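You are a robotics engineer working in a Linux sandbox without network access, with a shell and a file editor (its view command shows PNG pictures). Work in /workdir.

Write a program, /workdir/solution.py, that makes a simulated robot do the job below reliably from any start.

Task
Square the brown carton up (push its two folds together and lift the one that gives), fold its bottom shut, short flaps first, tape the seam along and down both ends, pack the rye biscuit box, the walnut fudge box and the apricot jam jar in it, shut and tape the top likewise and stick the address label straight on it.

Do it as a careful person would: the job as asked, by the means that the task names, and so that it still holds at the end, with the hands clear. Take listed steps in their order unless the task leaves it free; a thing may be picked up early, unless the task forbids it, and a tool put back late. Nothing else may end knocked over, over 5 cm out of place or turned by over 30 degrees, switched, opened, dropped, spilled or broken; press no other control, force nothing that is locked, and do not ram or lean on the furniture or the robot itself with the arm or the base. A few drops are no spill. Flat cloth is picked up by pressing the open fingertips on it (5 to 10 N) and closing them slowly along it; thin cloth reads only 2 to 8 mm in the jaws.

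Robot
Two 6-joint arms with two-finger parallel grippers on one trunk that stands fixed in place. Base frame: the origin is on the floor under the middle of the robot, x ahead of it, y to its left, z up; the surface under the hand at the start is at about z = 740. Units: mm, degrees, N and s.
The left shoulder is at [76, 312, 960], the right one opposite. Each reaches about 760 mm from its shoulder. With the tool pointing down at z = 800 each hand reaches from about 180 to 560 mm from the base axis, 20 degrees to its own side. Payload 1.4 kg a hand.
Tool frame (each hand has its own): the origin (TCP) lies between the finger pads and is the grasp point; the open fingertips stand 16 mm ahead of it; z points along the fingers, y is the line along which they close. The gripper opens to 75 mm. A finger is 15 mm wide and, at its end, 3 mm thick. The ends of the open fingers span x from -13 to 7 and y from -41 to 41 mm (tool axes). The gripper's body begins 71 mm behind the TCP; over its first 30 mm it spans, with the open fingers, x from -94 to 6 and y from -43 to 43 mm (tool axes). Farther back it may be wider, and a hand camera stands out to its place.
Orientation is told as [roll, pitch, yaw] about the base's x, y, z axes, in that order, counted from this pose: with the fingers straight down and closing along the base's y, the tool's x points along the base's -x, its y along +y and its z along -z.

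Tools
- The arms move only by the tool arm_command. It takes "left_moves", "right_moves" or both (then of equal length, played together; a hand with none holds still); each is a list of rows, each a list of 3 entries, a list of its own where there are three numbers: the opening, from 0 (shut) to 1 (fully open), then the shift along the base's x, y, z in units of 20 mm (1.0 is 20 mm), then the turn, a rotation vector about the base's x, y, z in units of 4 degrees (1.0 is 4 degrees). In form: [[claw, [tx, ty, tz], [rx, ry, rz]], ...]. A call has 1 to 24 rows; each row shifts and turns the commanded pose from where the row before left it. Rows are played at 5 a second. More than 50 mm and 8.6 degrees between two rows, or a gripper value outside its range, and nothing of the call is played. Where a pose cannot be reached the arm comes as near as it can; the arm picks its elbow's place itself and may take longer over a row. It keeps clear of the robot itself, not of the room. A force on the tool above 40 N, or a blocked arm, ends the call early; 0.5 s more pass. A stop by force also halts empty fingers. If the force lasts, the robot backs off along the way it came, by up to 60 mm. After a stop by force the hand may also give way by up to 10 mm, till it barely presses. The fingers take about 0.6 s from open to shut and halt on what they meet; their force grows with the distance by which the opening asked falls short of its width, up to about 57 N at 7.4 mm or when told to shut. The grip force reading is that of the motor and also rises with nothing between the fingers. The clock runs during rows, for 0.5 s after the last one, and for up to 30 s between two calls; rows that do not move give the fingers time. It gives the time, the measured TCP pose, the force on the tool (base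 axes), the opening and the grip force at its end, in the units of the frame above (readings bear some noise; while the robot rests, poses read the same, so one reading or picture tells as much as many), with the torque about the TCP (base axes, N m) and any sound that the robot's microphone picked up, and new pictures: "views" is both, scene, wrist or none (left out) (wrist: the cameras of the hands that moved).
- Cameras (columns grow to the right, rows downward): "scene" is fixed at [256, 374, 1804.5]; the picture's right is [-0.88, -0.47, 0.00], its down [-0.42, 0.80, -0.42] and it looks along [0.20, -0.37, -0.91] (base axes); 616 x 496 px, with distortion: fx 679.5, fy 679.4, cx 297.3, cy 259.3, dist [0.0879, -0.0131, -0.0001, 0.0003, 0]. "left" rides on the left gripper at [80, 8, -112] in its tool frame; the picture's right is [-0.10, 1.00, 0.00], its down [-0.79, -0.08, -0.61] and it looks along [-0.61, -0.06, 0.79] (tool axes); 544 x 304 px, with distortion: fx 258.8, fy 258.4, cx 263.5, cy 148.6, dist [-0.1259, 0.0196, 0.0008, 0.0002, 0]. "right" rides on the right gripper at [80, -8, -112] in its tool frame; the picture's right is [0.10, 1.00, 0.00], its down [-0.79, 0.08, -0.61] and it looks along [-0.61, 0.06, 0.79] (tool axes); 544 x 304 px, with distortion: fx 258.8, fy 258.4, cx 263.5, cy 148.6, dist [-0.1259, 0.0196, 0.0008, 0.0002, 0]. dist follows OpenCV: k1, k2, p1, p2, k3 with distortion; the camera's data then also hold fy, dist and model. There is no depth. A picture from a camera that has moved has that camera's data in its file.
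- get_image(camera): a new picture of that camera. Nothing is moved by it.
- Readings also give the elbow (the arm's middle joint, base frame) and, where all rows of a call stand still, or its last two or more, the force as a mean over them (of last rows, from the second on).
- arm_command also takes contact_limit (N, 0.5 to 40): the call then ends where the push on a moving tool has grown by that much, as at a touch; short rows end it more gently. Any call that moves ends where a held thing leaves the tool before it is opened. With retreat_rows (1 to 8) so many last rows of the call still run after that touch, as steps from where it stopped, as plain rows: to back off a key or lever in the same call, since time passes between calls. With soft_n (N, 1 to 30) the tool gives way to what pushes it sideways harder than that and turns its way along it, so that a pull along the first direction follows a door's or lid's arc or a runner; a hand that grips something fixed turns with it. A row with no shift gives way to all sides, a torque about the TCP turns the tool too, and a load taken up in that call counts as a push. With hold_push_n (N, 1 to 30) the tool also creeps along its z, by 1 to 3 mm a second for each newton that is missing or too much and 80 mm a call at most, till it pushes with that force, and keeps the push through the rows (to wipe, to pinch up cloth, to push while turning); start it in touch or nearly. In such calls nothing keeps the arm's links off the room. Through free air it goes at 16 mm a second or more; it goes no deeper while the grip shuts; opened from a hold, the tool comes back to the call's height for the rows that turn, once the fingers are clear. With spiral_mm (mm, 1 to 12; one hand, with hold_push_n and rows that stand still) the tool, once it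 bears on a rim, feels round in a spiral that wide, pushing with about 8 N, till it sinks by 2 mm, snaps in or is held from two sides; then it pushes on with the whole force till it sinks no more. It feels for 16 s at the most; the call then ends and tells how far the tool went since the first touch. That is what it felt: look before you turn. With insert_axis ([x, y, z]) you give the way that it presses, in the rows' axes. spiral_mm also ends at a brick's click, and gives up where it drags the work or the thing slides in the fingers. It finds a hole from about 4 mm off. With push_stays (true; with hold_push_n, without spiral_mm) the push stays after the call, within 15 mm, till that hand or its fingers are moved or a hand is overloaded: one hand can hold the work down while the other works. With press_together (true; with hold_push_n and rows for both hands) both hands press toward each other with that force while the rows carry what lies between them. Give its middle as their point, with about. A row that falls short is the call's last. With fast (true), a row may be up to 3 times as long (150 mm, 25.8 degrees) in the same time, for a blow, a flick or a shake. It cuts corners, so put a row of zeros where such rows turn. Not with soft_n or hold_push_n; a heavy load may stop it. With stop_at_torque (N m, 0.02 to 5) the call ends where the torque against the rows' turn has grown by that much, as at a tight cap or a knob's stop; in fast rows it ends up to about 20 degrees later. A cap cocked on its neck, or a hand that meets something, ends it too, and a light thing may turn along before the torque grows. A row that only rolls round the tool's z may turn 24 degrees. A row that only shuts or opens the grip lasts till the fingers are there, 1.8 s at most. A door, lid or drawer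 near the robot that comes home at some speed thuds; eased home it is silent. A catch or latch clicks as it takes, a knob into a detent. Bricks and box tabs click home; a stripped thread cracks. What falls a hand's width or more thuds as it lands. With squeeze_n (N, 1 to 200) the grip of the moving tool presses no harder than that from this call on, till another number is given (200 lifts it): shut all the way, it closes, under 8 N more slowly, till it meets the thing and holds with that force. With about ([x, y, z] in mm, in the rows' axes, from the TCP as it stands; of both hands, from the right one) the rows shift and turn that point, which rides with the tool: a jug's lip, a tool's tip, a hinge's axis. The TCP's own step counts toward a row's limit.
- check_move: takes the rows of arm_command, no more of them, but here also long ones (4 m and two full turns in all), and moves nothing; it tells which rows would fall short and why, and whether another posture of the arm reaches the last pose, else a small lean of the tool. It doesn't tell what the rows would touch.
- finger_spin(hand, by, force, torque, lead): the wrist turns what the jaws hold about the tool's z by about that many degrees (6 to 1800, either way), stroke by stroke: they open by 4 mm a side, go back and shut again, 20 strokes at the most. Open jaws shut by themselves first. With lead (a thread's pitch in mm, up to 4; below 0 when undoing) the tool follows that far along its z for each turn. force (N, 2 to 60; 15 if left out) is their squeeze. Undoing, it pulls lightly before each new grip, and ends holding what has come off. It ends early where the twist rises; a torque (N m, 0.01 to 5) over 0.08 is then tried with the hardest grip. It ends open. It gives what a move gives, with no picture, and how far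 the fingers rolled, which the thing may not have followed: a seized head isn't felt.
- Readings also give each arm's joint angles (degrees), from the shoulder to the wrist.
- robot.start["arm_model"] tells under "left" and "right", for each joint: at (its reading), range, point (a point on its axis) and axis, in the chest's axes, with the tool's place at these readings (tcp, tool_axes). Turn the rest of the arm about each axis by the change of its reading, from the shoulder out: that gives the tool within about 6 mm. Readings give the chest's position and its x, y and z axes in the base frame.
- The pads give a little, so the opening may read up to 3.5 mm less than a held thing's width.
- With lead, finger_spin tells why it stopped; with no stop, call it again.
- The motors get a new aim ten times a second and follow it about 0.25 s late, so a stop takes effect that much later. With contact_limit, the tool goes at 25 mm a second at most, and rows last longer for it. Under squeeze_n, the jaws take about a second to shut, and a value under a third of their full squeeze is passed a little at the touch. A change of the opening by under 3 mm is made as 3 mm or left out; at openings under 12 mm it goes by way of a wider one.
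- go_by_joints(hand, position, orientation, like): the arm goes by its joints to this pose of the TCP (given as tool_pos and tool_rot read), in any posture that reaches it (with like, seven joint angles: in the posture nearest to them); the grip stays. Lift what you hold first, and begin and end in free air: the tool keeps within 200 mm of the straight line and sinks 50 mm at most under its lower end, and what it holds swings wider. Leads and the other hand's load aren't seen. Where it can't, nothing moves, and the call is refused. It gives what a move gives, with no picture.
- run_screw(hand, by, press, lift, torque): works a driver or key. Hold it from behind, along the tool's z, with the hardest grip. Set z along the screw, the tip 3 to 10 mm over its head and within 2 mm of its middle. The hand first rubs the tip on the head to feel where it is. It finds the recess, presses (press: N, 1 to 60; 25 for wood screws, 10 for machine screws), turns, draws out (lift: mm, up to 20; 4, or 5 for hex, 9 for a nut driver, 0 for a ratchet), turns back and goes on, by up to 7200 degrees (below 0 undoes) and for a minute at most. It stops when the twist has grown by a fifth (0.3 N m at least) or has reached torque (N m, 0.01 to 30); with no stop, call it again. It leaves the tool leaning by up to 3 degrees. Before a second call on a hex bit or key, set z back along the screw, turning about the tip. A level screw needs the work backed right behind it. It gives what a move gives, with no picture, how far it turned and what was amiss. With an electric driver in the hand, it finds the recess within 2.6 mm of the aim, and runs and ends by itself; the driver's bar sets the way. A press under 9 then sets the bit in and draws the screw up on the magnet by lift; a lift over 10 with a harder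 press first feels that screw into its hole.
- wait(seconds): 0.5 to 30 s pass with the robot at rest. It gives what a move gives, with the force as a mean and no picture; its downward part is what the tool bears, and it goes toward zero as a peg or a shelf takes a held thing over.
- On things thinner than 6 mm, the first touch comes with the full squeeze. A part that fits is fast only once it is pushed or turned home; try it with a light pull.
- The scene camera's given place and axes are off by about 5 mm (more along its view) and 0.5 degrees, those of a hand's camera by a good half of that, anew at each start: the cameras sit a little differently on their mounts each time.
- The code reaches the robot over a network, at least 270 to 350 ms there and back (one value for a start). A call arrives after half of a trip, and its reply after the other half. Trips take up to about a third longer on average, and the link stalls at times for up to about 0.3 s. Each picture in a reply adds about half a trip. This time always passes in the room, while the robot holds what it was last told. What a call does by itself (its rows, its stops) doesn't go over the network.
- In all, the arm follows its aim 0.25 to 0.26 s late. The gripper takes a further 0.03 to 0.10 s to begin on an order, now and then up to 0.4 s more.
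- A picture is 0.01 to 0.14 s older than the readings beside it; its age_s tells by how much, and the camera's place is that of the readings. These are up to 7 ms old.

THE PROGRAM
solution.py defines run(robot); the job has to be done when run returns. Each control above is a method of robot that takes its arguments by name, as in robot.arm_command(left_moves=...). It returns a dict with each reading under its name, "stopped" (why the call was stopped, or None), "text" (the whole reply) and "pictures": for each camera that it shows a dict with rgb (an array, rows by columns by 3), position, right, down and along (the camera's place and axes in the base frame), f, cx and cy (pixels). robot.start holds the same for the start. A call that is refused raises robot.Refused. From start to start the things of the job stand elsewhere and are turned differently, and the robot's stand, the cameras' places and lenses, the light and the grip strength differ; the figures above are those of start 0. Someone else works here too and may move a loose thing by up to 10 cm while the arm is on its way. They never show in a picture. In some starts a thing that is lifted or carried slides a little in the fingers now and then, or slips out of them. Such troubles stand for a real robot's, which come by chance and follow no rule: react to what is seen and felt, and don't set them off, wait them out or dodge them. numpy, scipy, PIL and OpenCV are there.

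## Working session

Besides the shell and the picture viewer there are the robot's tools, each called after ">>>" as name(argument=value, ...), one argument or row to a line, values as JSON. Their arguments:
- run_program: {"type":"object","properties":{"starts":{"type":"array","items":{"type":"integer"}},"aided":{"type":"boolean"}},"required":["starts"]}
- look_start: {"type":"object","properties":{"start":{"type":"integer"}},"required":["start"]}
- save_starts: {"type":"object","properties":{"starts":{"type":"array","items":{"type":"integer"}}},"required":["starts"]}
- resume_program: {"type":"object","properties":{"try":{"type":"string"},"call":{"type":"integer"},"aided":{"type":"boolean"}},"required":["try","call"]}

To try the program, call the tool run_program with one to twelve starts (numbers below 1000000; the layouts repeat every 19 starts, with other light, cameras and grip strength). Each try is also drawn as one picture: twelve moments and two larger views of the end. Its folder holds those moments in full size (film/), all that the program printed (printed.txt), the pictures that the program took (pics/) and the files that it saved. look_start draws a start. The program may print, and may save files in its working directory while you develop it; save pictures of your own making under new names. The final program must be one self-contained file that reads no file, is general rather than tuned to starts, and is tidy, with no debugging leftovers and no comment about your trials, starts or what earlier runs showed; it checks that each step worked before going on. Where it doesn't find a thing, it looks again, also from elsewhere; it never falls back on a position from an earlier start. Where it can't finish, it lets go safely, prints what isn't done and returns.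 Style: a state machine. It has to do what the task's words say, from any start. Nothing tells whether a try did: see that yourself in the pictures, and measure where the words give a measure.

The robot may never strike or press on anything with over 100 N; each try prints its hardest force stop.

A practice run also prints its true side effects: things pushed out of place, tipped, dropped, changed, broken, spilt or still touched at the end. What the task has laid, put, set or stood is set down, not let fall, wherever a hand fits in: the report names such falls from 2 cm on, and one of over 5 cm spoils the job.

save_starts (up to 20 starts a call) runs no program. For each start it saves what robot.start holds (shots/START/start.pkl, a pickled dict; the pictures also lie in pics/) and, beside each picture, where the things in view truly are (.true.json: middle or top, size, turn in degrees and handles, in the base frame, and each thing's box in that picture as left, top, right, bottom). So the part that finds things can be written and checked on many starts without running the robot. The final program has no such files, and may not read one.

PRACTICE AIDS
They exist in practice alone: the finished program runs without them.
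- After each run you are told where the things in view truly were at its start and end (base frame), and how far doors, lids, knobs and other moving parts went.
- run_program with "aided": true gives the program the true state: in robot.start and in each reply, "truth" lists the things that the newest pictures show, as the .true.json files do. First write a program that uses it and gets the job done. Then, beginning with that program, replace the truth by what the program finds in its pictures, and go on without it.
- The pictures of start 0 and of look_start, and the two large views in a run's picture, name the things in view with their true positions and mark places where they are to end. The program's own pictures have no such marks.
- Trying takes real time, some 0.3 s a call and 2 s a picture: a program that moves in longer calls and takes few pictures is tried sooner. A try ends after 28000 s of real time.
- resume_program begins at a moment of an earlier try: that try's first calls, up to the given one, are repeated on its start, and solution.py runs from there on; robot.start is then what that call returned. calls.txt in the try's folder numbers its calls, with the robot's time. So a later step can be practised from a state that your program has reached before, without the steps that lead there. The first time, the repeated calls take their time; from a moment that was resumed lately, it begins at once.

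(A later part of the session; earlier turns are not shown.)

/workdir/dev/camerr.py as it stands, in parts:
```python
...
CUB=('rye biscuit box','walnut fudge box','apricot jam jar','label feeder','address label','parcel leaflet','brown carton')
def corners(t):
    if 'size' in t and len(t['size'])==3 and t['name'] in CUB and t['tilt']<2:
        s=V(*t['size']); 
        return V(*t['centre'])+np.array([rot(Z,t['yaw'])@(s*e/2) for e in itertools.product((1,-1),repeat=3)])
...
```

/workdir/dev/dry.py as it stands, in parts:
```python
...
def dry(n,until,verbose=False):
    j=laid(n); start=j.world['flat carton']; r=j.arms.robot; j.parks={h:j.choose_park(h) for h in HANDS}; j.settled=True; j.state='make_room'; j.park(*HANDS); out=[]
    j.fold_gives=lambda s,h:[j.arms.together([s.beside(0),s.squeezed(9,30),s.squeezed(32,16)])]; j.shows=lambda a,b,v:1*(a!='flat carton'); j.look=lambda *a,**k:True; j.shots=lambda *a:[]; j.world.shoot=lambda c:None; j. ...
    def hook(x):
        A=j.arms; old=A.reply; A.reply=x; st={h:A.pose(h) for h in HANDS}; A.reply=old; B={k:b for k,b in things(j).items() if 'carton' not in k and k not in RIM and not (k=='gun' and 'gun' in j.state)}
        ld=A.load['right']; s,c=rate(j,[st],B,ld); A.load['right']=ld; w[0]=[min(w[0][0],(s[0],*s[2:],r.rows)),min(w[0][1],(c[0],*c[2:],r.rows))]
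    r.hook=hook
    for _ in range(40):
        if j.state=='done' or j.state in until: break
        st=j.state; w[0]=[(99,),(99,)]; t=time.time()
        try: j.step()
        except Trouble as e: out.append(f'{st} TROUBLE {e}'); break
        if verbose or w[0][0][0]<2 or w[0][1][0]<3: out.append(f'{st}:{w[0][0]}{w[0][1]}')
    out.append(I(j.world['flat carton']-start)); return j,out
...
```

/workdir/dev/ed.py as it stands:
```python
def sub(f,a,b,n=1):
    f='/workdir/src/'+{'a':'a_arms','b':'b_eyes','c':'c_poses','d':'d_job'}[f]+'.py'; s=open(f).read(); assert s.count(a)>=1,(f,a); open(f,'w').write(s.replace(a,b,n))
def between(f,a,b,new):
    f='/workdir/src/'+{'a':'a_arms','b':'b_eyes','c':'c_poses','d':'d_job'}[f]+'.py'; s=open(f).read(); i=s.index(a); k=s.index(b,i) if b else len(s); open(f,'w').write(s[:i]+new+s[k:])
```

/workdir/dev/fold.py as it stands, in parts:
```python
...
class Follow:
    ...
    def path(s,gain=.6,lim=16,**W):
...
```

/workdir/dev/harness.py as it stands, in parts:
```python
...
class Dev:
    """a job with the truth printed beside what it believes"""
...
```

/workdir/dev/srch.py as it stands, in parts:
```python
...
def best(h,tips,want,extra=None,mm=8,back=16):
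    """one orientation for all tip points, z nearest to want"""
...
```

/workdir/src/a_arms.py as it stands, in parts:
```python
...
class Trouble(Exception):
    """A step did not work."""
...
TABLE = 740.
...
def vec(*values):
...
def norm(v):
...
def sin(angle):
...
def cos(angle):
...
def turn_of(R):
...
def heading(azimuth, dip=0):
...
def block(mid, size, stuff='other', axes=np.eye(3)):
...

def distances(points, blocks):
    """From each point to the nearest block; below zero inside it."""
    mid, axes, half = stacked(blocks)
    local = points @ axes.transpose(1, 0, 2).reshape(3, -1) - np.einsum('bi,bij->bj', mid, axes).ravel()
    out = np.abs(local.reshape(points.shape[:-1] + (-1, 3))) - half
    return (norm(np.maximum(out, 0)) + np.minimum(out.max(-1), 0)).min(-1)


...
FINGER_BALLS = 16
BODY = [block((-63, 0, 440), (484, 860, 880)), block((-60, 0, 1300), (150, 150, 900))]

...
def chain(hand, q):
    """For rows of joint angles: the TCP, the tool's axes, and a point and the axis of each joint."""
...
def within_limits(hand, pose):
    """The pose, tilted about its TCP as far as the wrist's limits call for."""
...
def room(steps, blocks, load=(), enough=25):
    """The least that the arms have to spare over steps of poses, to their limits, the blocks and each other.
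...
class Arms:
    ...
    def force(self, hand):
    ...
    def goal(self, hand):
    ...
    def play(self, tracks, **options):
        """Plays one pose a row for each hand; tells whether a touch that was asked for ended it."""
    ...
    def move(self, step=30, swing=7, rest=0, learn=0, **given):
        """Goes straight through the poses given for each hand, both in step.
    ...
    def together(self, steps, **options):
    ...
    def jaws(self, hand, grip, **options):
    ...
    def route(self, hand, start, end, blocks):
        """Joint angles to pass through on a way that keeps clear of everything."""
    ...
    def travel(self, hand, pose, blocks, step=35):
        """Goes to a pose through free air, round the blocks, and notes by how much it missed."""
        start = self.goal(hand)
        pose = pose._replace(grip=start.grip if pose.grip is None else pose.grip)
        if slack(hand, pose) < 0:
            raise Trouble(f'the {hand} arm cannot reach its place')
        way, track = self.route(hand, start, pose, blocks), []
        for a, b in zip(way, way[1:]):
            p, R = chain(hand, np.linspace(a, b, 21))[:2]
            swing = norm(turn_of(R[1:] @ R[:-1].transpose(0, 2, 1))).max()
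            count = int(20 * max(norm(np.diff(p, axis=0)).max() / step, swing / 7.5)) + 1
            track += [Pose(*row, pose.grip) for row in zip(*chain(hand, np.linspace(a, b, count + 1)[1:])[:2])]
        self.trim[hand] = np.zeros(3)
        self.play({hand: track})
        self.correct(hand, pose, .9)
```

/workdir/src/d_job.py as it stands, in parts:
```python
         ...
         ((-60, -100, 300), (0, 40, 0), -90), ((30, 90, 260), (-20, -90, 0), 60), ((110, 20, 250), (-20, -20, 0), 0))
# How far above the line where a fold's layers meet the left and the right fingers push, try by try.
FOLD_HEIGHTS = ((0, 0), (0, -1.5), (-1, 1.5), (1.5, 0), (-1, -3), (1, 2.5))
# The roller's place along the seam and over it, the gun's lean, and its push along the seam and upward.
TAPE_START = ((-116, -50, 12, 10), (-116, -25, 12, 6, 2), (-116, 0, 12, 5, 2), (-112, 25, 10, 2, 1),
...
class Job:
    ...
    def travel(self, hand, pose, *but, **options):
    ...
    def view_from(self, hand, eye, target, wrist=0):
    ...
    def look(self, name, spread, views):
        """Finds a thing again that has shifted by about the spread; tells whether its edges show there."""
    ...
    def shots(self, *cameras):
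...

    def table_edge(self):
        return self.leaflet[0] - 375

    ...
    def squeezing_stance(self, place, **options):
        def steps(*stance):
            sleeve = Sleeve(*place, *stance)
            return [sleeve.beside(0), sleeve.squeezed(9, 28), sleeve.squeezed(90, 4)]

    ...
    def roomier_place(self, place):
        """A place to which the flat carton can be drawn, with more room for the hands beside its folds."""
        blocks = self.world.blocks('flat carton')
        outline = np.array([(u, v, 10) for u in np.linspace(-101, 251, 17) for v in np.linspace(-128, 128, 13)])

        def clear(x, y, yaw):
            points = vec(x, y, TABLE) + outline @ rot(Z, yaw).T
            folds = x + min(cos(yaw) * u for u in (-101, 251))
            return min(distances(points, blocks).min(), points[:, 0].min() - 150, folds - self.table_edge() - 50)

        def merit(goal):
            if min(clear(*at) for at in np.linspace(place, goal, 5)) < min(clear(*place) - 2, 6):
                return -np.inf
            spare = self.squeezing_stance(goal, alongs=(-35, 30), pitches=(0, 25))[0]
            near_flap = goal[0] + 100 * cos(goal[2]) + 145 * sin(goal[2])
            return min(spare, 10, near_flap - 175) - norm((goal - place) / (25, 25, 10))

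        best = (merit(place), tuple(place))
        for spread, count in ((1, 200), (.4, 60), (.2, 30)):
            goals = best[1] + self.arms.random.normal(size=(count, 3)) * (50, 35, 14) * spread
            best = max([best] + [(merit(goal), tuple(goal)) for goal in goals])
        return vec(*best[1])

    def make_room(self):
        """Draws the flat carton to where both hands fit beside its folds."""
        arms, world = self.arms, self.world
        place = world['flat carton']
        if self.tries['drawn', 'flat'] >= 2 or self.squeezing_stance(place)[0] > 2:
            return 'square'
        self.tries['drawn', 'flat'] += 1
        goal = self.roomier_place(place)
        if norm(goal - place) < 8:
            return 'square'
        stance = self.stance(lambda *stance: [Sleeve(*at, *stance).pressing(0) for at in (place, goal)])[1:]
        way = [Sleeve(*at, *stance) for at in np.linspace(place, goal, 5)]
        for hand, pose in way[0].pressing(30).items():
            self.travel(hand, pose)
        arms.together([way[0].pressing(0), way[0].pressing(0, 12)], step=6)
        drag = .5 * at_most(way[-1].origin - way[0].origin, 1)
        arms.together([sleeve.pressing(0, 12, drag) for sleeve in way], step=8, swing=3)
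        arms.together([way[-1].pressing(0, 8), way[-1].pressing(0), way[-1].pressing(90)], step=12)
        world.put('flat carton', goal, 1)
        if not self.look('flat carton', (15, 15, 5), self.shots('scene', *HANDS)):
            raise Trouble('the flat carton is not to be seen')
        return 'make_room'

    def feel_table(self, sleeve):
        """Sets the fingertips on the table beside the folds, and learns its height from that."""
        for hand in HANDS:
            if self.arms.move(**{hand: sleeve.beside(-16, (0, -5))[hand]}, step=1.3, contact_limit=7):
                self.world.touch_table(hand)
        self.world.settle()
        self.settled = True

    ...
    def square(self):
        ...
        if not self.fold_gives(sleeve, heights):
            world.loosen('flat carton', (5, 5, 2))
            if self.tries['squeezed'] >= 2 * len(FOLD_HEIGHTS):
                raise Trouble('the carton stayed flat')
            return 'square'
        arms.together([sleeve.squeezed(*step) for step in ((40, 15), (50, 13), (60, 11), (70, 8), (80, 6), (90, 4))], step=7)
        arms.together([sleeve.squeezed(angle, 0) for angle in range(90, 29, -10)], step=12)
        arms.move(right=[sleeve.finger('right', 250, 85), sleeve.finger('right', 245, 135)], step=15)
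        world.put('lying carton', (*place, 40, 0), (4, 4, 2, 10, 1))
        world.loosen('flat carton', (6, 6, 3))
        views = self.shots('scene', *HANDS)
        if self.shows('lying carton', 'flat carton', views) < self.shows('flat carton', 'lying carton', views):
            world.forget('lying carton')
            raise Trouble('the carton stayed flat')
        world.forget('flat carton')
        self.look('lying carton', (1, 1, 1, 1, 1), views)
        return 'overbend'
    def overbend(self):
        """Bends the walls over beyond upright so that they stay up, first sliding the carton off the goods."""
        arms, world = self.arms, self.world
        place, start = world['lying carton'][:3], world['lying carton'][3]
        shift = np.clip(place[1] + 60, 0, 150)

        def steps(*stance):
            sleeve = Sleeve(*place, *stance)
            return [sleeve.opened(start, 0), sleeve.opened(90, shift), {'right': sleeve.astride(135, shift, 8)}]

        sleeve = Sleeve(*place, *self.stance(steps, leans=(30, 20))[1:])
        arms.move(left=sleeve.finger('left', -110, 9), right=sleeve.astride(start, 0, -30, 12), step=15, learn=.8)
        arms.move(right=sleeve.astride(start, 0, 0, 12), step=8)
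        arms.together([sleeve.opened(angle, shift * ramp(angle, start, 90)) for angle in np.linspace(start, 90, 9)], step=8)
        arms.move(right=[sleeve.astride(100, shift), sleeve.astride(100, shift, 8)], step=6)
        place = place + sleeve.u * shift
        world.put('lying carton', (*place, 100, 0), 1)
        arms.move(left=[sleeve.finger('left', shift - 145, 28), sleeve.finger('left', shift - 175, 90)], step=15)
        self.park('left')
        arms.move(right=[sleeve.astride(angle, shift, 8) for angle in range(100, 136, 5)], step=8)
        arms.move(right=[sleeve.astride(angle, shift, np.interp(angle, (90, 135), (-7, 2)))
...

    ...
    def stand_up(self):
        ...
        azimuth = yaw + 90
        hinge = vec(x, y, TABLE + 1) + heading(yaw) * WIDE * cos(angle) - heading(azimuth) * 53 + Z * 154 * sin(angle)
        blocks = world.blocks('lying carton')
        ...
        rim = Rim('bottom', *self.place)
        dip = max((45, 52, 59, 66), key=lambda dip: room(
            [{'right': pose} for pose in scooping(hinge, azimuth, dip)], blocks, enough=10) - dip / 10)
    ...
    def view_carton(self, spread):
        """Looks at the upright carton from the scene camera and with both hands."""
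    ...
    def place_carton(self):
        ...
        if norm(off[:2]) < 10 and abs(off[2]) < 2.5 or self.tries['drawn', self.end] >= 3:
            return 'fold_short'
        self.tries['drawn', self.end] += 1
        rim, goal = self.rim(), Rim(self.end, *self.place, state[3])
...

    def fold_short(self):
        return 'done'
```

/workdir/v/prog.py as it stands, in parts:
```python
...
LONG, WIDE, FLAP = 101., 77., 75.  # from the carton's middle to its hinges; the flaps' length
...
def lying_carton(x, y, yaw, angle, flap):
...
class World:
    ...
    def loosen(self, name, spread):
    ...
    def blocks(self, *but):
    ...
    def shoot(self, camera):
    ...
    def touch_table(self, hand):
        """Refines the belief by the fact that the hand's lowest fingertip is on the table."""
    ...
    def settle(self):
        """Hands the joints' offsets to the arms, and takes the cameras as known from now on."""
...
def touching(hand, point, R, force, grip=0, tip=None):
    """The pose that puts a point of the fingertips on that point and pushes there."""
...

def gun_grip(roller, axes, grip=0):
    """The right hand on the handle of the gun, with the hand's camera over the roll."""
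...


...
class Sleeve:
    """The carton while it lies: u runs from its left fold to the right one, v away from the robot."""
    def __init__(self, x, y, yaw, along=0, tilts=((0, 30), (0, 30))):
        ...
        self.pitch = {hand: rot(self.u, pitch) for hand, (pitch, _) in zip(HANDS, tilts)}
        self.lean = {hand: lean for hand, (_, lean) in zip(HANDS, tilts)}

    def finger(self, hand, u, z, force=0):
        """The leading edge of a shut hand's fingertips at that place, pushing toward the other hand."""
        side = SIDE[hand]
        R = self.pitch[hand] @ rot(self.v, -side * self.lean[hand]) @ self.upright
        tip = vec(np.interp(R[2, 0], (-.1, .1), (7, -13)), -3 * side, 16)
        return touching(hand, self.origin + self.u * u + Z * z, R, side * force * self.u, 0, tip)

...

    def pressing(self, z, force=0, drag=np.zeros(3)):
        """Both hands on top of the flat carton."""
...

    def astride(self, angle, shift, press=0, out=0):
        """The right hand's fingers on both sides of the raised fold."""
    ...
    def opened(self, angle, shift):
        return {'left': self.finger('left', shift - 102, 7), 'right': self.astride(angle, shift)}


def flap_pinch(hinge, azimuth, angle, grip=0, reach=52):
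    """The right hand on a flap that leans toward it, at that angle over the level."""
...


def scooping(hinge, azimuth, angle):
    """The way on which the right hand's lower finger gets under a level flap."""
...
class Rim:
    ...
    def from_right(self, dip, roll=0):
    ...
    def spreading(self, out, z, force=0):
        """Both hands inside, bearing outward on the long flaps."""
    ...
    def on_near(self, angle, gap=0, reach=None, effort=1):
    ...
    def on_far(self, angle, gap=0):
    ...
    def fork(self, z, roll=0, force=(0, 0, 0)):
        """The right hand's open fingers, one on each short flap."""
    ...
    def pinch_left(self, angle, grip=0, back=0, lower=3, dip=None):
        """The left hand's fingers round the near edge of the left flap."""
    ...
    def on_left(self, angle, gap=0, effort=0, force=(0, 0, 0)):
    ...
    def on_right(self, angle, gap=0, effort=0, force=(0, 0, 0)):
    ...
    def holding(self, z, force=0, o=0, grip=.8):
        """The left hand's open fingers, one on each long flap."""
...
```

```bash
cd /workdir/dev; python - <<'EOF'
from ed import *
# ---- sleeve: contact found by a first light push
sub('c',"""        self.lean = {hand: lean for hand, (_, lean) in zip(HANDS, tilts)}
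""","""        self.lean = {hand: lean for hand, (_, lean) in zip(HANDS, tilts)}
        self.felt = {hand: 0 for hand in HANDS}

    def edge(self, hand, R):
        return vec(np.interp(R[2, 0], (-.1, .1), (7, -13)), -3 * SIDE[hand], 16)
""")
between('c',"        tip = vec(np.interp(R[2, 0], (-.1, .1), (7, -13)), -3 * side, 16)","    def pressing",'''        point = self.origin + self.u * (u + self.felt[hand]) + Z * z
        return touching(hand, point, R, side * force * self.u, 0, self.edge(hand, R))

    def beside(self, out, heights):
        return {hand: self.finger(hand, u - SIDE[hand] * out, z) for hand, u, z in zip(HANDS, (-101, 251), heights)}

    def squeezed(self, angle, force, heights):
        """Both folds pushed together, where their layers meet, while the right one rises."""
        return {'left': self.finger('left', -101 + .3 * force, heights[0], force),
                'right': self.finger('right', 101 + 150 * cos(angle) - .3 * force,
                                     heights[1] + 150 * sin(angle) - 5 - angle / 12, force)}

''')
between('d',"# How far above the line","# The roller's","""# The heights at which the left and the right fingers meet the folds, try by try.
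FOLD_HEIGHTS = ((2.8, 8), (2.8, 6.5), (1.8, 9.3), (4, 8), (1.8, 5.5), (4, 9.5))
""")
sub('d',"return [sleeve.beside(0), sleeve.squeezed(9, 28), sleeve.squeezed(90, 4)]","return [sleeve.beside(7, (3, 4)), sleeve.squeezed(9, 28, (3, 8)), sleeve.squeezed(90, 4, (3, 8))]")
sub('d','''"""A place to which the flat carton can be drawn, with more room for the hands beside its folds."""''','''"""Where the flat carton can be drawn to have more room beside its folds, and how much it has there."""''')
sub('d',"        return vec(*best[1])\n","        return vec(*best[1]), self.squeezing_stance(best[1])[0]\n")
sub('d',"self.tries['drawn', 'flat'] >= 2 or","self.tries['drawn', 'flat'] >= 3 or")
sub('d',"""        goal = self.roomier_place(place)
""","""        goal, spare = self.roomier_place(place)
        if spare < 0 and not self.tries['pushed aside']:
            return 'push_aside'
""")
between('d',"    def feel_table","        world.put('lying carton', (*place, 40, 0)",'''    def push_aside(self):
        """Pushes the one of the goods that is nearest to the left fold farther off."""
        arms, world = self.arms, self.world
        self.tries['pushed aside'] += 1
        place = world['flat carton']
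        fold = Sleeve(*place).origin - heading(place[2]) * 101
        name = min(GOODS, key=lambda name: distances(fold[None], MODELS[name](*world[name]))[0])
        along = np.clip((world[name][:2] - fold[:2]) @ heading(place[2] + 90)[:2], -70, 70)
        sleeve = Sleeve(*place, along, ((0, 4), (0, 0)))
        self.travel('left', sleeve.finger('left', -90, 70))
        arms.move(left=sleeve.finger('left', -90, 17), step=15, learn=.8)
        arms.move(left=[sleeve.finger('left', u, z) for u, z in ((-115, 12), (-195, 12), (-175, 14), (-170, 90))], step=8)
        world.put(name, world[name] - sleeve.u * 50, 1)
        self.look_at_goods(GOODS)
        return 'make_room'

    def feel_table(self, sleeve):
        """Sets the fingertips on the table beside the folds, and learns its height from that."""
        arms = self.arms
        for hand, pose in sleeve.beside(9, (-14, -14)).items():
            for _ in range(3):
                touched = arms.move(**{hand: pose}, step=1.3, contact_limit=7)
                arms.shift(hand, arms.goal(hand).R[:, 2] * 3, step=1.5, rest=2)
                if not touched or arms.force(hand)[2] > 4:
                    break
            if touched:
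                self.world.touch_table(hand)
            arms.shift(hand, Z * 8)
        self.world.settle()
        self.settled = True

    def fold_gives(self, sleeve, heights):
        """Pushes the folds together and lifts the right one; they come nearer if it gives."""
        arms, low = self.arms, (2.5, 4)

        def misses(poses):
            return {hand: poses[hand].aim - arms.pose(hand).p for hand in HANDS}

        def span_after(*steps):
            arms.together([sleeve.squeezed(*step, heights) for step in steps], step=7, swing=3)
            return norm(np.subtract(*(pose.p + pose.R @ vec(-3, 0, 16) for pose in map(arms.pose, HANDS))))

        arms.together([sleeve.beside(8, low)], step=6, learn=1)
        arms.together([sleeve.beside(-3, low), sleeve.squeezed(2, 5, low)], step=3)
        sleeve.felt = {hand: -miss @ sleeve.u for hand, miss in misses(sleeve.squeezed(2, 5, low)).items()}
        gives = False
        if max(map(abs, sleeve.felt.values())) < 14 and sleeve.felt['left'] - sleeve.felt['right'] < 16:
            for _ in range(4):
                arms.together([sleeve.beside(7, heights), sleeve.beside(0, heights)], step=3.5, learn=.8)
                if all(abs(miss[2]) < .6 and abs(miss @ sleeve.u) < 1.5
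                       for miss in misses(sleeve.beside(0, heights)).values()):
                    break
            if span_after((2, 6)) > 340:
                flat = span_after((3, 16))
                span_after((8, 21), (9, 24))
                gives = span_after((9, 29)) > flat - 25 and 6 < flat - span_after((14, 22), (22, 18), (32, 16)) < 45
        if not gives:
            arms.together([sleeve.squeezed(2, 0, heights), sleeve.beside(7, (5, 10)), sleeve.beside(12, (30, 30))], step=8)
        return gives

    def square(self):
        """Pushes the folds together and lifts the right one, which gives."""
        arms, world = self.arms, self.world
        before = world['flat carton']
        spare, *stance = self.squeezing_stance(before, leans=(30, 24))
        if spare < -8 and self.tries['drawn', 'flat'] < 3:
            return 'make_room'
        for hand, pose in Sleeve(*before, *stance).beside(9, (40, 40)).items():
            self.travel(hand, pose)
        if not self.look('flat carton', (3, 3, 1), self.shots('scene', *HANDS)):
            raise Trouble('the flat carton is not to be seen')
        if norm(world['flat carton'] - before) > 10:
            return 'square'
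        sleeve = Sleeve(*world['flat carton'], *stance)
        arms.together([sleeve.beside(9, (14, 16))], step=15, learn=.8)
        if not self.settled:
            self.feel_table(sleeve)
        place = world['flat carton']
        sleeve = Sleeve(*place, *stance)
        heights = FOLD_HEIGHTS[self.tries['squeezed'] % len(FOLD_HEIGHTS)]
        self.tries['squeezed'] += 1
        if not self.fold_gives(sleeve, heights):
            world.loosen('flat carton', (5, 5, 2))
            if self.tries['squeezed'] >= 2 * len(FOLD_HEIGHTS):
                raise Trouble('the carton stayed flat')
            return 'square'
        arms.together([sleeve.squeezed(angle, np.interp(angle, (40, 90), (15, 4)), heights)
                       for angle in range(40, 91, 10)], step=7)
        arms.together([sleeve.squeezed(angle, 0, heights) for angle in range(90, 29, -10)], step=12)
        arms.move(right=[sleeve.finger('right', 250, 85), sleeve.finger('right', 245, 135)], step=15)
''')
between('d',"        shift = np.clip(place[1] + 60","        arms.move(left=sleeve.finger('left', -110, 9)",'''        blocks = world.blocks('lying carton') + [PLATFORM]

        def plan(shift):
            def steps(*stance):
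                sleeve = Sleeve(*place, *stance)
                return [sleeve.opened(start, 0), sleeve.opened(90, shift), {'right': sleeve.astride(135, shift, 8)}]

            clear = min(distances(corners(lying_carton(*(place + heading(place[2]) * by), angle, 0)), blocks).min()
                        for by, angle in ((shift / 3, 55), (shift * 2 / 3, 72), (shift, 90), (shift, 135)))
            spare, *stance = self.stance(steps, (-20, 0, 20), (0, 15, 30, -15), (30, 20))
            return min(spare, clear - 6) - abs(shift - np.clip(place[1] + 60, 0, 150)) / 25, shift, stance

        _, shift, stance = max(map(plan, range(0, 151, 30)))
        sleeve = Sleeve(*place, *stance)
''')
sub('d',"        arms.move(left=sleeve.finger('left', -110, 9)","        arms.move(left=sleeve.finger('left', -110, 10)")
sub('c',"self.finger('left', shift - 102, 7)","self.finger('left', shift - 102, np.interp(angle, (40, 90), (7, 12)))")
sub('a',"BODY = [","PLATFORM = block((-80, 0, 435), (450, 860, 870))\n# The robot keeps its arms this far from its platform and mast.\nBODY = [")
sub('a',"def distances(",'''def corners(blocks):
    """Points all over the blocks' middle planes."""
    grid = np.array(list(product(np.linspace(-1, 1, 7), np.linspace(-1, 1, 5), [0])))
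    return np.vstack([b.mid + (grid * b.half) @ b.axes.T for b in blocks])


def distances(''')
sub('a',"def corners(","def scatter(");sub('d',"corners(","scatter(")
sub('d',"""    def table_edge(self):""","""    def look_at_goods(self, names):
        \"\"\"Looks for these goods again, with the left hand from above and with the scene camera.\"\"\"
        middle = vec(*np.mean([self.world[name][:2] for name in names], 0), TABLE + 20)
        for eye in ((-70, 40, 270), (40, -60, 300), (-110, 120, 250)):
            views = [self.view_from('left', middle + eye, middle), self.world.shoot('scene')]
            names = [name for name in names if not self.look(name, (12, 12, 8), views)]
            if not names:
                return
        raise Trouble(f'the {names[0]} is not to be seen')

    def table_edge(self):""")
sub('d',"            return 'fold_short'\n","            return 'spread'\n")
between('d',"    def fold_short(self):",None,'''    # ------------------------------------------------------------ folding

    def set_flaps(self, *angles):
        self.world.put(self.end, (*self.world[self.end][:4], *angles), 1)

    def spread(self):
        """Bends the long flaps outward, so that the short ones pass between them."""
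        arms, rim = self.arms, self.rim()
        near, far, left, right = self.world[self.end][4:]
        out = -12 - FLAP * sin(max(left, right, 0))
        for hand, pose in rim.spreading(out, 125).items():
            self.travel(hand, pose)
        arms.together([rim.spreading(out, 78)], step=12, learn=.7)
        arms.together([rim.spreading(*step) for step in ((0, 75), (20, 72, 3.5), (40, 64, 4), (-5, 75), (-5, 125))], step=8)
        self.set_flaps(near, far, -8, -8)
        return 'fold_short'

    def fold_short(self):
        """Folds both short flaps in at once, and leaves the right hand's fingers on them."""
        arms, rim = self.arms, self.rim()
        self.view_carton((6, 6, 3, 2, 3, 3, 5, 5))
        rim = self.rim()
        near, far, left, right = self.world[self.end][4:]
        self.travel('left', raised(rim.on_near(0, 30), 80)._replace(R=rim.on_near(60).R))
        self.travel('right', raised(rim.on_far(0, 22), 90))
        arms.move(left=rim.on_near(0, 30), right=rim.on_far(0, 22), step=15, learn=.6)
        arms.move(left=rim.on_near(0), right=rim.on_far(0), step=6, learn=.6)
        for pairs in SHORT_FLAPS:
            arms.together([{'left': rim.on_near(a), 'right': rim.on_far(b)} for a, b in pairs], step=8, learn=.6)
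        arms.move(left=rim.on_near(95, reach=40), right=rim.fork(-6, 10, (0, 0, -6)), step=6, learn=.6)
        arms.trim = {hand: np.zeros(3) for hand in HANDS}
        arms.move(left=rim.on_near(90, 25, 15, 0), right=rim.fork(-8, 0, (0, 0, -14)), step=8)
        self.set_flaps(95, 95, left, right)
        return 'fold_long'

    def fold_long(self):
        """Folds the left flap over the short ones and then the right one; the left hand stays on both."""
        arms, rim = self.arms, self.rim()
        left, right = self.world[self.end][6:]
        arms.move(left=[Pose(rim.at(150, 40, 70), None, .6), rim.pinch_left(left, .6, 55)], step=20, learn=.6)
        arms.move(left=rim.pinch_left(left, .6, lower=0), step=10, learn=.6)
        arms.move(left=[Pose(None, None, grip) for grip in (.3, 0, 0, 0)])
        if not 1 < arms.gap('left') < 8:
            raise Trouble('the left flap is not in the fingers')
        for angles in ((0, 10, 20), (30, 40, 46)):
            arms.move(left=[rim.pinch_left(angle) for angle in angles], step=8, swing=4, learn=.6)
        arms.move(right=[rim.fork(40), Pose(rim.at(0, -70, 115), rim.from_right(55)),
                         Pose(rim.at(25, -150, 110), rim.on_right(60).R, 0), rim.on_right(-12, 25)], step=20)
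        arms.move(left=[rim.pinch_left(angle) for angle in (55, 62, 70, 70, 55, 40)], step=8, swing=4)
        arms.jaws('left', .3)
        arms.move(left=rim.pinch_left(40, .3, 40), step=20)
        arms.trim['left'] = np.zeros(3)
        over = rim.on_left(35, 25)
        arms.move(left=[Pose(rim.at(130, 60, 90), over.R, 0), Pose(over.p + rim.way(30, 0, 15))], step=20)
        self.set_flaps(40, 40, 32, right)
        if not self.look(self.end, (6, 6, 3, 3, 10, 10, 8, 3), self.shots('scene', *HANDS)):
            raise Trouble('the carton is not to be seen')
        rim = self.rim()
        arms.move(left=rim.on_left(35, 25), right=rim.on_right(-10, 15), step=12, learn=.6)
        arms.move(left=rim.on_left(38), right=rim.on_right(-8), step=6, learn=.6)
        for angles in ((50, 60), (75, 90)):
            arms.move(left=[rim.on_left(angle, effort=.7) for angle in angles],
                      right=rim.on_right(0, force=(0, 2, 0)), step=8, learn=.6)
        arms.trim['left'] = np.zeros(3)
        arms.move(left=rim.on_left(90, force=(0, 0, -20)), step=6)
        for angles in ((0, 12), (25, 40), (55, 70), (88,)):
            arms.move(left=rim.on_left(90, force=(0, -3 * cos(angles[-1]), -20)))
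            arms.move(right=[rim.on_right(angle, effort=np.interp(angle, (50, 90), (1, .5))) for angle in angles],
                      step=8, learn=.6)
        arms.trim['right'] = np.zeros(3)
        arms.move(right=rim.on_right(90, force=(0, 0, -6)), step=6)
        arms.move(left=[rim.on_left(80), rim.holding(14, 0, 8, .4), rim.holding(12)], step=8)
        arms.move(left=rim.holding(2, 18), step=6)
        arms.shift('right', rim.way(0, -40, 90))
        self.world.put(self.end, (*self.world[self.end][:3], rim.skew / 2, 90, 90, 88, 88), 1)
        return 'fetch_gun'

    def fetch_gun(self):
        views = [self.view_from('right', self.rim().at(-120, -200, 170), self.rim().middle), self.world.shoot('scene')]
        self.look(self.end, (6, 6, 3, 4, 1, 1, 6, 6), views)
        return 'done'
''')
sub('d',"# The roller's","""# The angles through which the near and the far flap go, call by call.
SHORT_FLAPS = (((7, 7), (14, 14)), ((22, 22), (30, 30)), ((40, 35), (50, 40)), ((65, 48), (80, 55), (97, 62)),
               ((97, 75), (97, 90)))
# The roller's""")
sub('c',"def gun_grip(",'''def raised(pose, by):
    return Pose(pose.p + Z * by, pose.R, pose.grip)


def gun_grip(''')
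EOF
sed -i "s/\[j.arms.together(\[s.beside(0),s.squeezed(9,30),s.squeezed(32,16)\])\]/[j.arms.together([s.beside(7,h),s.squeezed(9,30,h),s.squeezed(32,16,h)])]/" dry.py
timeout 550 python dry.py "range(0,19,2)" > ../v/d0.txt 2>&1 & time timeout 550 python dry.py "range(1,19,2)" > ../v/d1.txt 2>&1; wait; cat ../v/d0.txt ../v/d1.txt
```

```text
0 [462. -18. 150.] 431 overbend:(16, 'l', 4, 159)(-11, 'l', 'fing', 'rye bi', 107) fold_short TROUBLE the right arm cannot reach its place (0,0,0)
2 [437.  28. 150.] 668 fold_short:(1, 'r', 4, 431)(-1, 'l', 'fing', 'arm', 475) fold_long:(19, 'r', 4, 518)(-1, 'l', 'fing', 'arm', 511) (0,0,0)
4 [425.  58. 153.] 279 stand_up TROUBLE the right arm cannot reach its place (16,0,-24)
6 [425.   20.  148.5] 693 fold_short:(4, 'l', 4, 444)(-1, 'l', 'fing', 'arm', 516) fold_long:(21, 'l', 4, 579)(-1, 'l', 'fing', 'arm', 552) (-15,-15,4)
8 [406.  20. 144.] 680 stand_up:(15, 'r', 4, 314)(1, 'r', 'tip', 'body', 256) fold_short:(9, 'l', 4, 430)(-2, 'l', 'fing', 'arm', 503) fold_long:(17, 'r', 3, 559)(0, 'l', 'fing', 'arm', 539) (0,0,0)
10 [444.  20. 150.] 426 fold_short TROUBLE the right arm cannot reach its place (0,0,0)
12 [450.  28. 150.] 499 fold_short TROUBLE the right arm cannot reach its place (-27,10,-26)
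14 [425.   20.  148.5] 773 push_aside:(16, 'r', 4, 34)(-28, 'l', 'tip', 'rye bi', 65) fold_short:(4, 'l', 4, 525)(-1, 'l', 'fing', 'arm', 596) fold_long:(21, 'l', 4, 659)(-1, 'l', 'fing', 'arm', 632) (-10,30,-5)
16 [444.  20. 150.] 473 make_room:(16, 'r', 4, 26)(0, 'r', 'fing', 'feeder', 76) fold_short TROUBLE the right arm cannot reach its place (0,-13,11)
18 [425.   65.  154.5] 426 fold_short TROUBLE the right arm cannot reach its place (0,0,0)
1 [419.  20. 150.] 764 push_aside:(10, 'l', 4, 81)(-7, 'l', 'fing', 'aprico', 59) stand_up:(9, 'r', 4, 344)(-7, 'r', 'tip', 'body', 349) fold_short:(3, 'l', 4, 518)(-2, 'l', 'fing', 'arm', 588) fold_long:(21, 'r', 3, 644)(-1, 'l', 'fing', 'arm', 624) (12,99,19)
3 [444.  20. 150.] 438 fold_short TROUBLE the right arm cannot reach its place (0,0,0)
5 [419.  35. 150.] 680 fold_short:(3, 'l', 4, 444)(-2, 'l', 'fing', 'arm', 505) fold_long:(20, 'l', 3, 567)(-1, 'l', 'fing', 'arm', 541) (50,27,-5)
7 [444.  20. 150.] 433 fold_short TROUBLE the right arm cannot reach its place (0,0,0)
9 [431.  20. 150.] 726 fold_short:(5, 'r', 4, 490)(-1, 'l', 'fing', 'arm', 534) fold_long:(20, 'r', 4, 577)(-1, 'l', 'fing', 'arm', 570) (-33,5,-9)
11 [444.  20. 150.] 441 fold_short TROUBLE the right arm cannot reach its place (0,0,0)
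13 [437.  28. 150.] 680 fold_short:(1, 'r', 4, 443)(-1, 'l', 'fing', 'arm', 487) fold_long:(19, 'r', 4, 530)(-1, 'l', 'fing', 'arm', 523) (0,0,0)
15 [444.  20. 150.] 228 stand_up TROUBLE the right arm cannot reach its place (0,0,0)
17 [431.  50. 153.] 441 fold_short TROUBLE the right arm cannot reach its place (0,0,0)
real	1m13.256s
user	1m8.907s
sys	0m0.384s
```

```bash
cd /workdir/dev; python - <<'EOF'
from ed import *
sub('a',"        pose = pose._replace(grip=start.grip if pose.grip is None else pose.grip)\n","        pose = within_limits(hand, pose)._replace(grip=start.grip if pose.grip is None else pose.grip)\n")
sub('d',"self.stance(steps, (-20, 0, 20), (0, 15, 30, -15), (30, 20))","self.stance(steps, (-30, 0, 30), (0, 15, 30, -15), (30, 18))")
sub('d',"""            return min(spare, clear - 6) - abs(""","""            hinge = upper_hinge(*(place + heading(place[2]) * shift), 79)
            scoop = max(room([{'right': pose} for pose in scooping(hinge, place[2] + 90, dip)], blocks) for dip in SCOOP_DIPS)
            return min(spare, clear - 6, scoop + 5) - abs(""")
sub('d',"hinge = vec(x, y, TABLE + 1) + heading(yaw) * WIDE * cos(angle) - heading(azimuth) * 53 + Z * 154 * sin(angle)","hinge = upper_hinge(x, y, yaw, angle)")
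sub('d',"dip = max((45, 52, 59, 66), key","dip = max(SCOOP_DIPS, key")
sub('d',"# The angles through which","SCOOP_DIPS = (45, 52, 59, 66)\n# The angles through which")
sub('c',"def flap_pinch(",'''def upper_hinge(x, y, yaw, angle):
    """The hinge of the lying carton's upper flap on the robot's side."""
    return vec(x, y, TABLE + 1 + 2 * WIDE * sin(angle)) + heading(yaw) * WIDE * cos(angle) - heading(yaw + 90) * 53


def flap_pinch(''')
EOF
timeout 550 python dry.py "(0,4,10,12,16,18)" > ../v/d0.txt 2>&1 & time timeout 550 python dry.py "(15,1,3,17)" > ../v/d1.txt 2>&1; wait; cat ../v/d0.txt ../v/d1.txt | sed 's/fold_long:([^)]*)([^)]*)//'; cd ..; cat > solution.py <<'EOF'
import sys; sys.path.insert(0,'/workdir/dev')
from harness import *
def run(robot): Dev(robot).run(most=30)
EOF
```

```text
0 [462. -18. 150.] 432 overbend:(9, 'r', 4, 208)(1, 'l', 'fing', 'rye bi', 107) fold_short TROUBLE the right arm cannot reach its place (0,0,0)
4 [425.  58. 153.] 497 fold_short TROUBLE the right arm cannot reach its place (16,0,-24)
10 [444.  20. 150.] 426 fold_short TROUBLE the right arm cannot reach its place (0,0,0)
12 [450.  28. 150.] 499 fold_short TROUBLE the right arm cannot reach its place (-27,10,-26)
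16 [444.  20. 150.] 473 make_room:(16, 'r', 4, 26)(0, 'r', 'fing', 'feeder', 76) fold_short TROUBLE the right arm cannot reach its place (0,-13,11)
18 [425.   65.  154.5] 426 fold_short TROUBLE the right arm cannot reach its place (0,0,0)
15 [444.  20. 150.] 442 fold_short TROUBLE the right arm cannot reach its place (0,0,0)
1 [419.  20. 150.] 764 push_aside:(10, 'l', 4, 81)(-7, 'l', 'fing', 'aprico', 59) stand_up:(9, 'r', 4, 344)(-7, 'r', 'tip', 'body', 349) fold_short:(3, 'l', 4, 518)(-2, 'l', 'fing', 'arm', 588)  (12,99,19)
3 [444.  20. 150.] 438 fold_short TROUBLE the right arm cannot reach its place (0,0,0)
17 [431.  50. 153.] 441 fold_short TROUBLE the right arm cannot reach its place (0,0,0)
real	0m39.663s
user	0m30.948s
sys	0m0.169s
```

```bash
cd /workdir/dev; python - <<'EOF'
from ed import *
between('a',"        way, track = self.route(hand, start, pose, blocks), []","        self.trim[hand] = np.zeros(3)\n        self.play({hand: track})",'''        way = self.route(hand, start, pose, blocks)
        p, R = chain(hand, np.vstack([np.linspace(a, b, 100) for a, b in zip(way, way[1:])]))[:2]
        moves, swings = norm(np.diff(p, axis=0)), norm(turn_of(R[1:] @ R[:-1].transpose(0, 2, 1)))
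        gone = np.cumsum(np.maximum(moves, 3 * swings))
        pace = np.minimum(1, .4 + np.minimum(gone, gone[-1] - gone) / 120)
        rows = np.cumsum(np.maximum(moves / step, swings / 7.5) / pace)
        picks = np.searchsorted(rows, np.linspace(0, rows[-1], int(rows[-1]) + 2)[1:-1])
        track = [Pose(p[i], R[i], pose.grip) for i in (*picks, -1)]
''')
between('d',"        self.travel('left', raised(rim.on_near(0, 30)","        arms.move(left=rim.on_near(0), right",'''        self.travel('left', rim.on_near(0, 30))
        self.travel('right', rim.on_far(0, 22))
''')
between('c',"def raised(","def gun_grip(","")
EOF
timeout 550 python dry.py "(0,4,10)" > ../v/d0.txt 2>&1 & time timeout 550 python dry.py "(15,3,17)" > ../v/d1.txt 2>&1; wait; cat ../v/d0.txt ../v/d1.txt | sed 's/fold_long:([^)]*)([^)]*)//'
```

```text
0 [462. -18. 150.] 715 overbend:(9, 'r', 4, 216)(1, 'l', 'fing', 'rye bi', 114) fold_short:(3, 'r', 4, 512)(-1, 'l', 'fing', 'arm', 518)  (0,0,0)
4 [425.  58. 153.] 757 fold_short:(2, 'r', 4, 570)(-1, 'l', 'fing', 'arm', 576)  (16,0,-24)
10 [444.  20. 150.] 704 fold_short:(1, 'r', 4, 503)(-1, 'l', 'fing', 'arm', 508)  (0,0,0)
15 [444.  20. 150.] 715 fold_short:(1, 'r', 4, 514)(-1, 'l', 'fing', 'arm', 519)  (0,0,0)
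3 [444.  20. 150.] 710 fold_short:(1, 'r', 4, 509)(-1, 'l', 'fing', 'arm', 514)  (0,0,0)
17 [431.  50. 153.] 712 fold_short:(2, 'r', 4, 512)(-1, 'l', 'fing', 'arm', 518)  (0,0,0)
real	0m17.177s
user	0m16.415s
sys	0m0.103s
```

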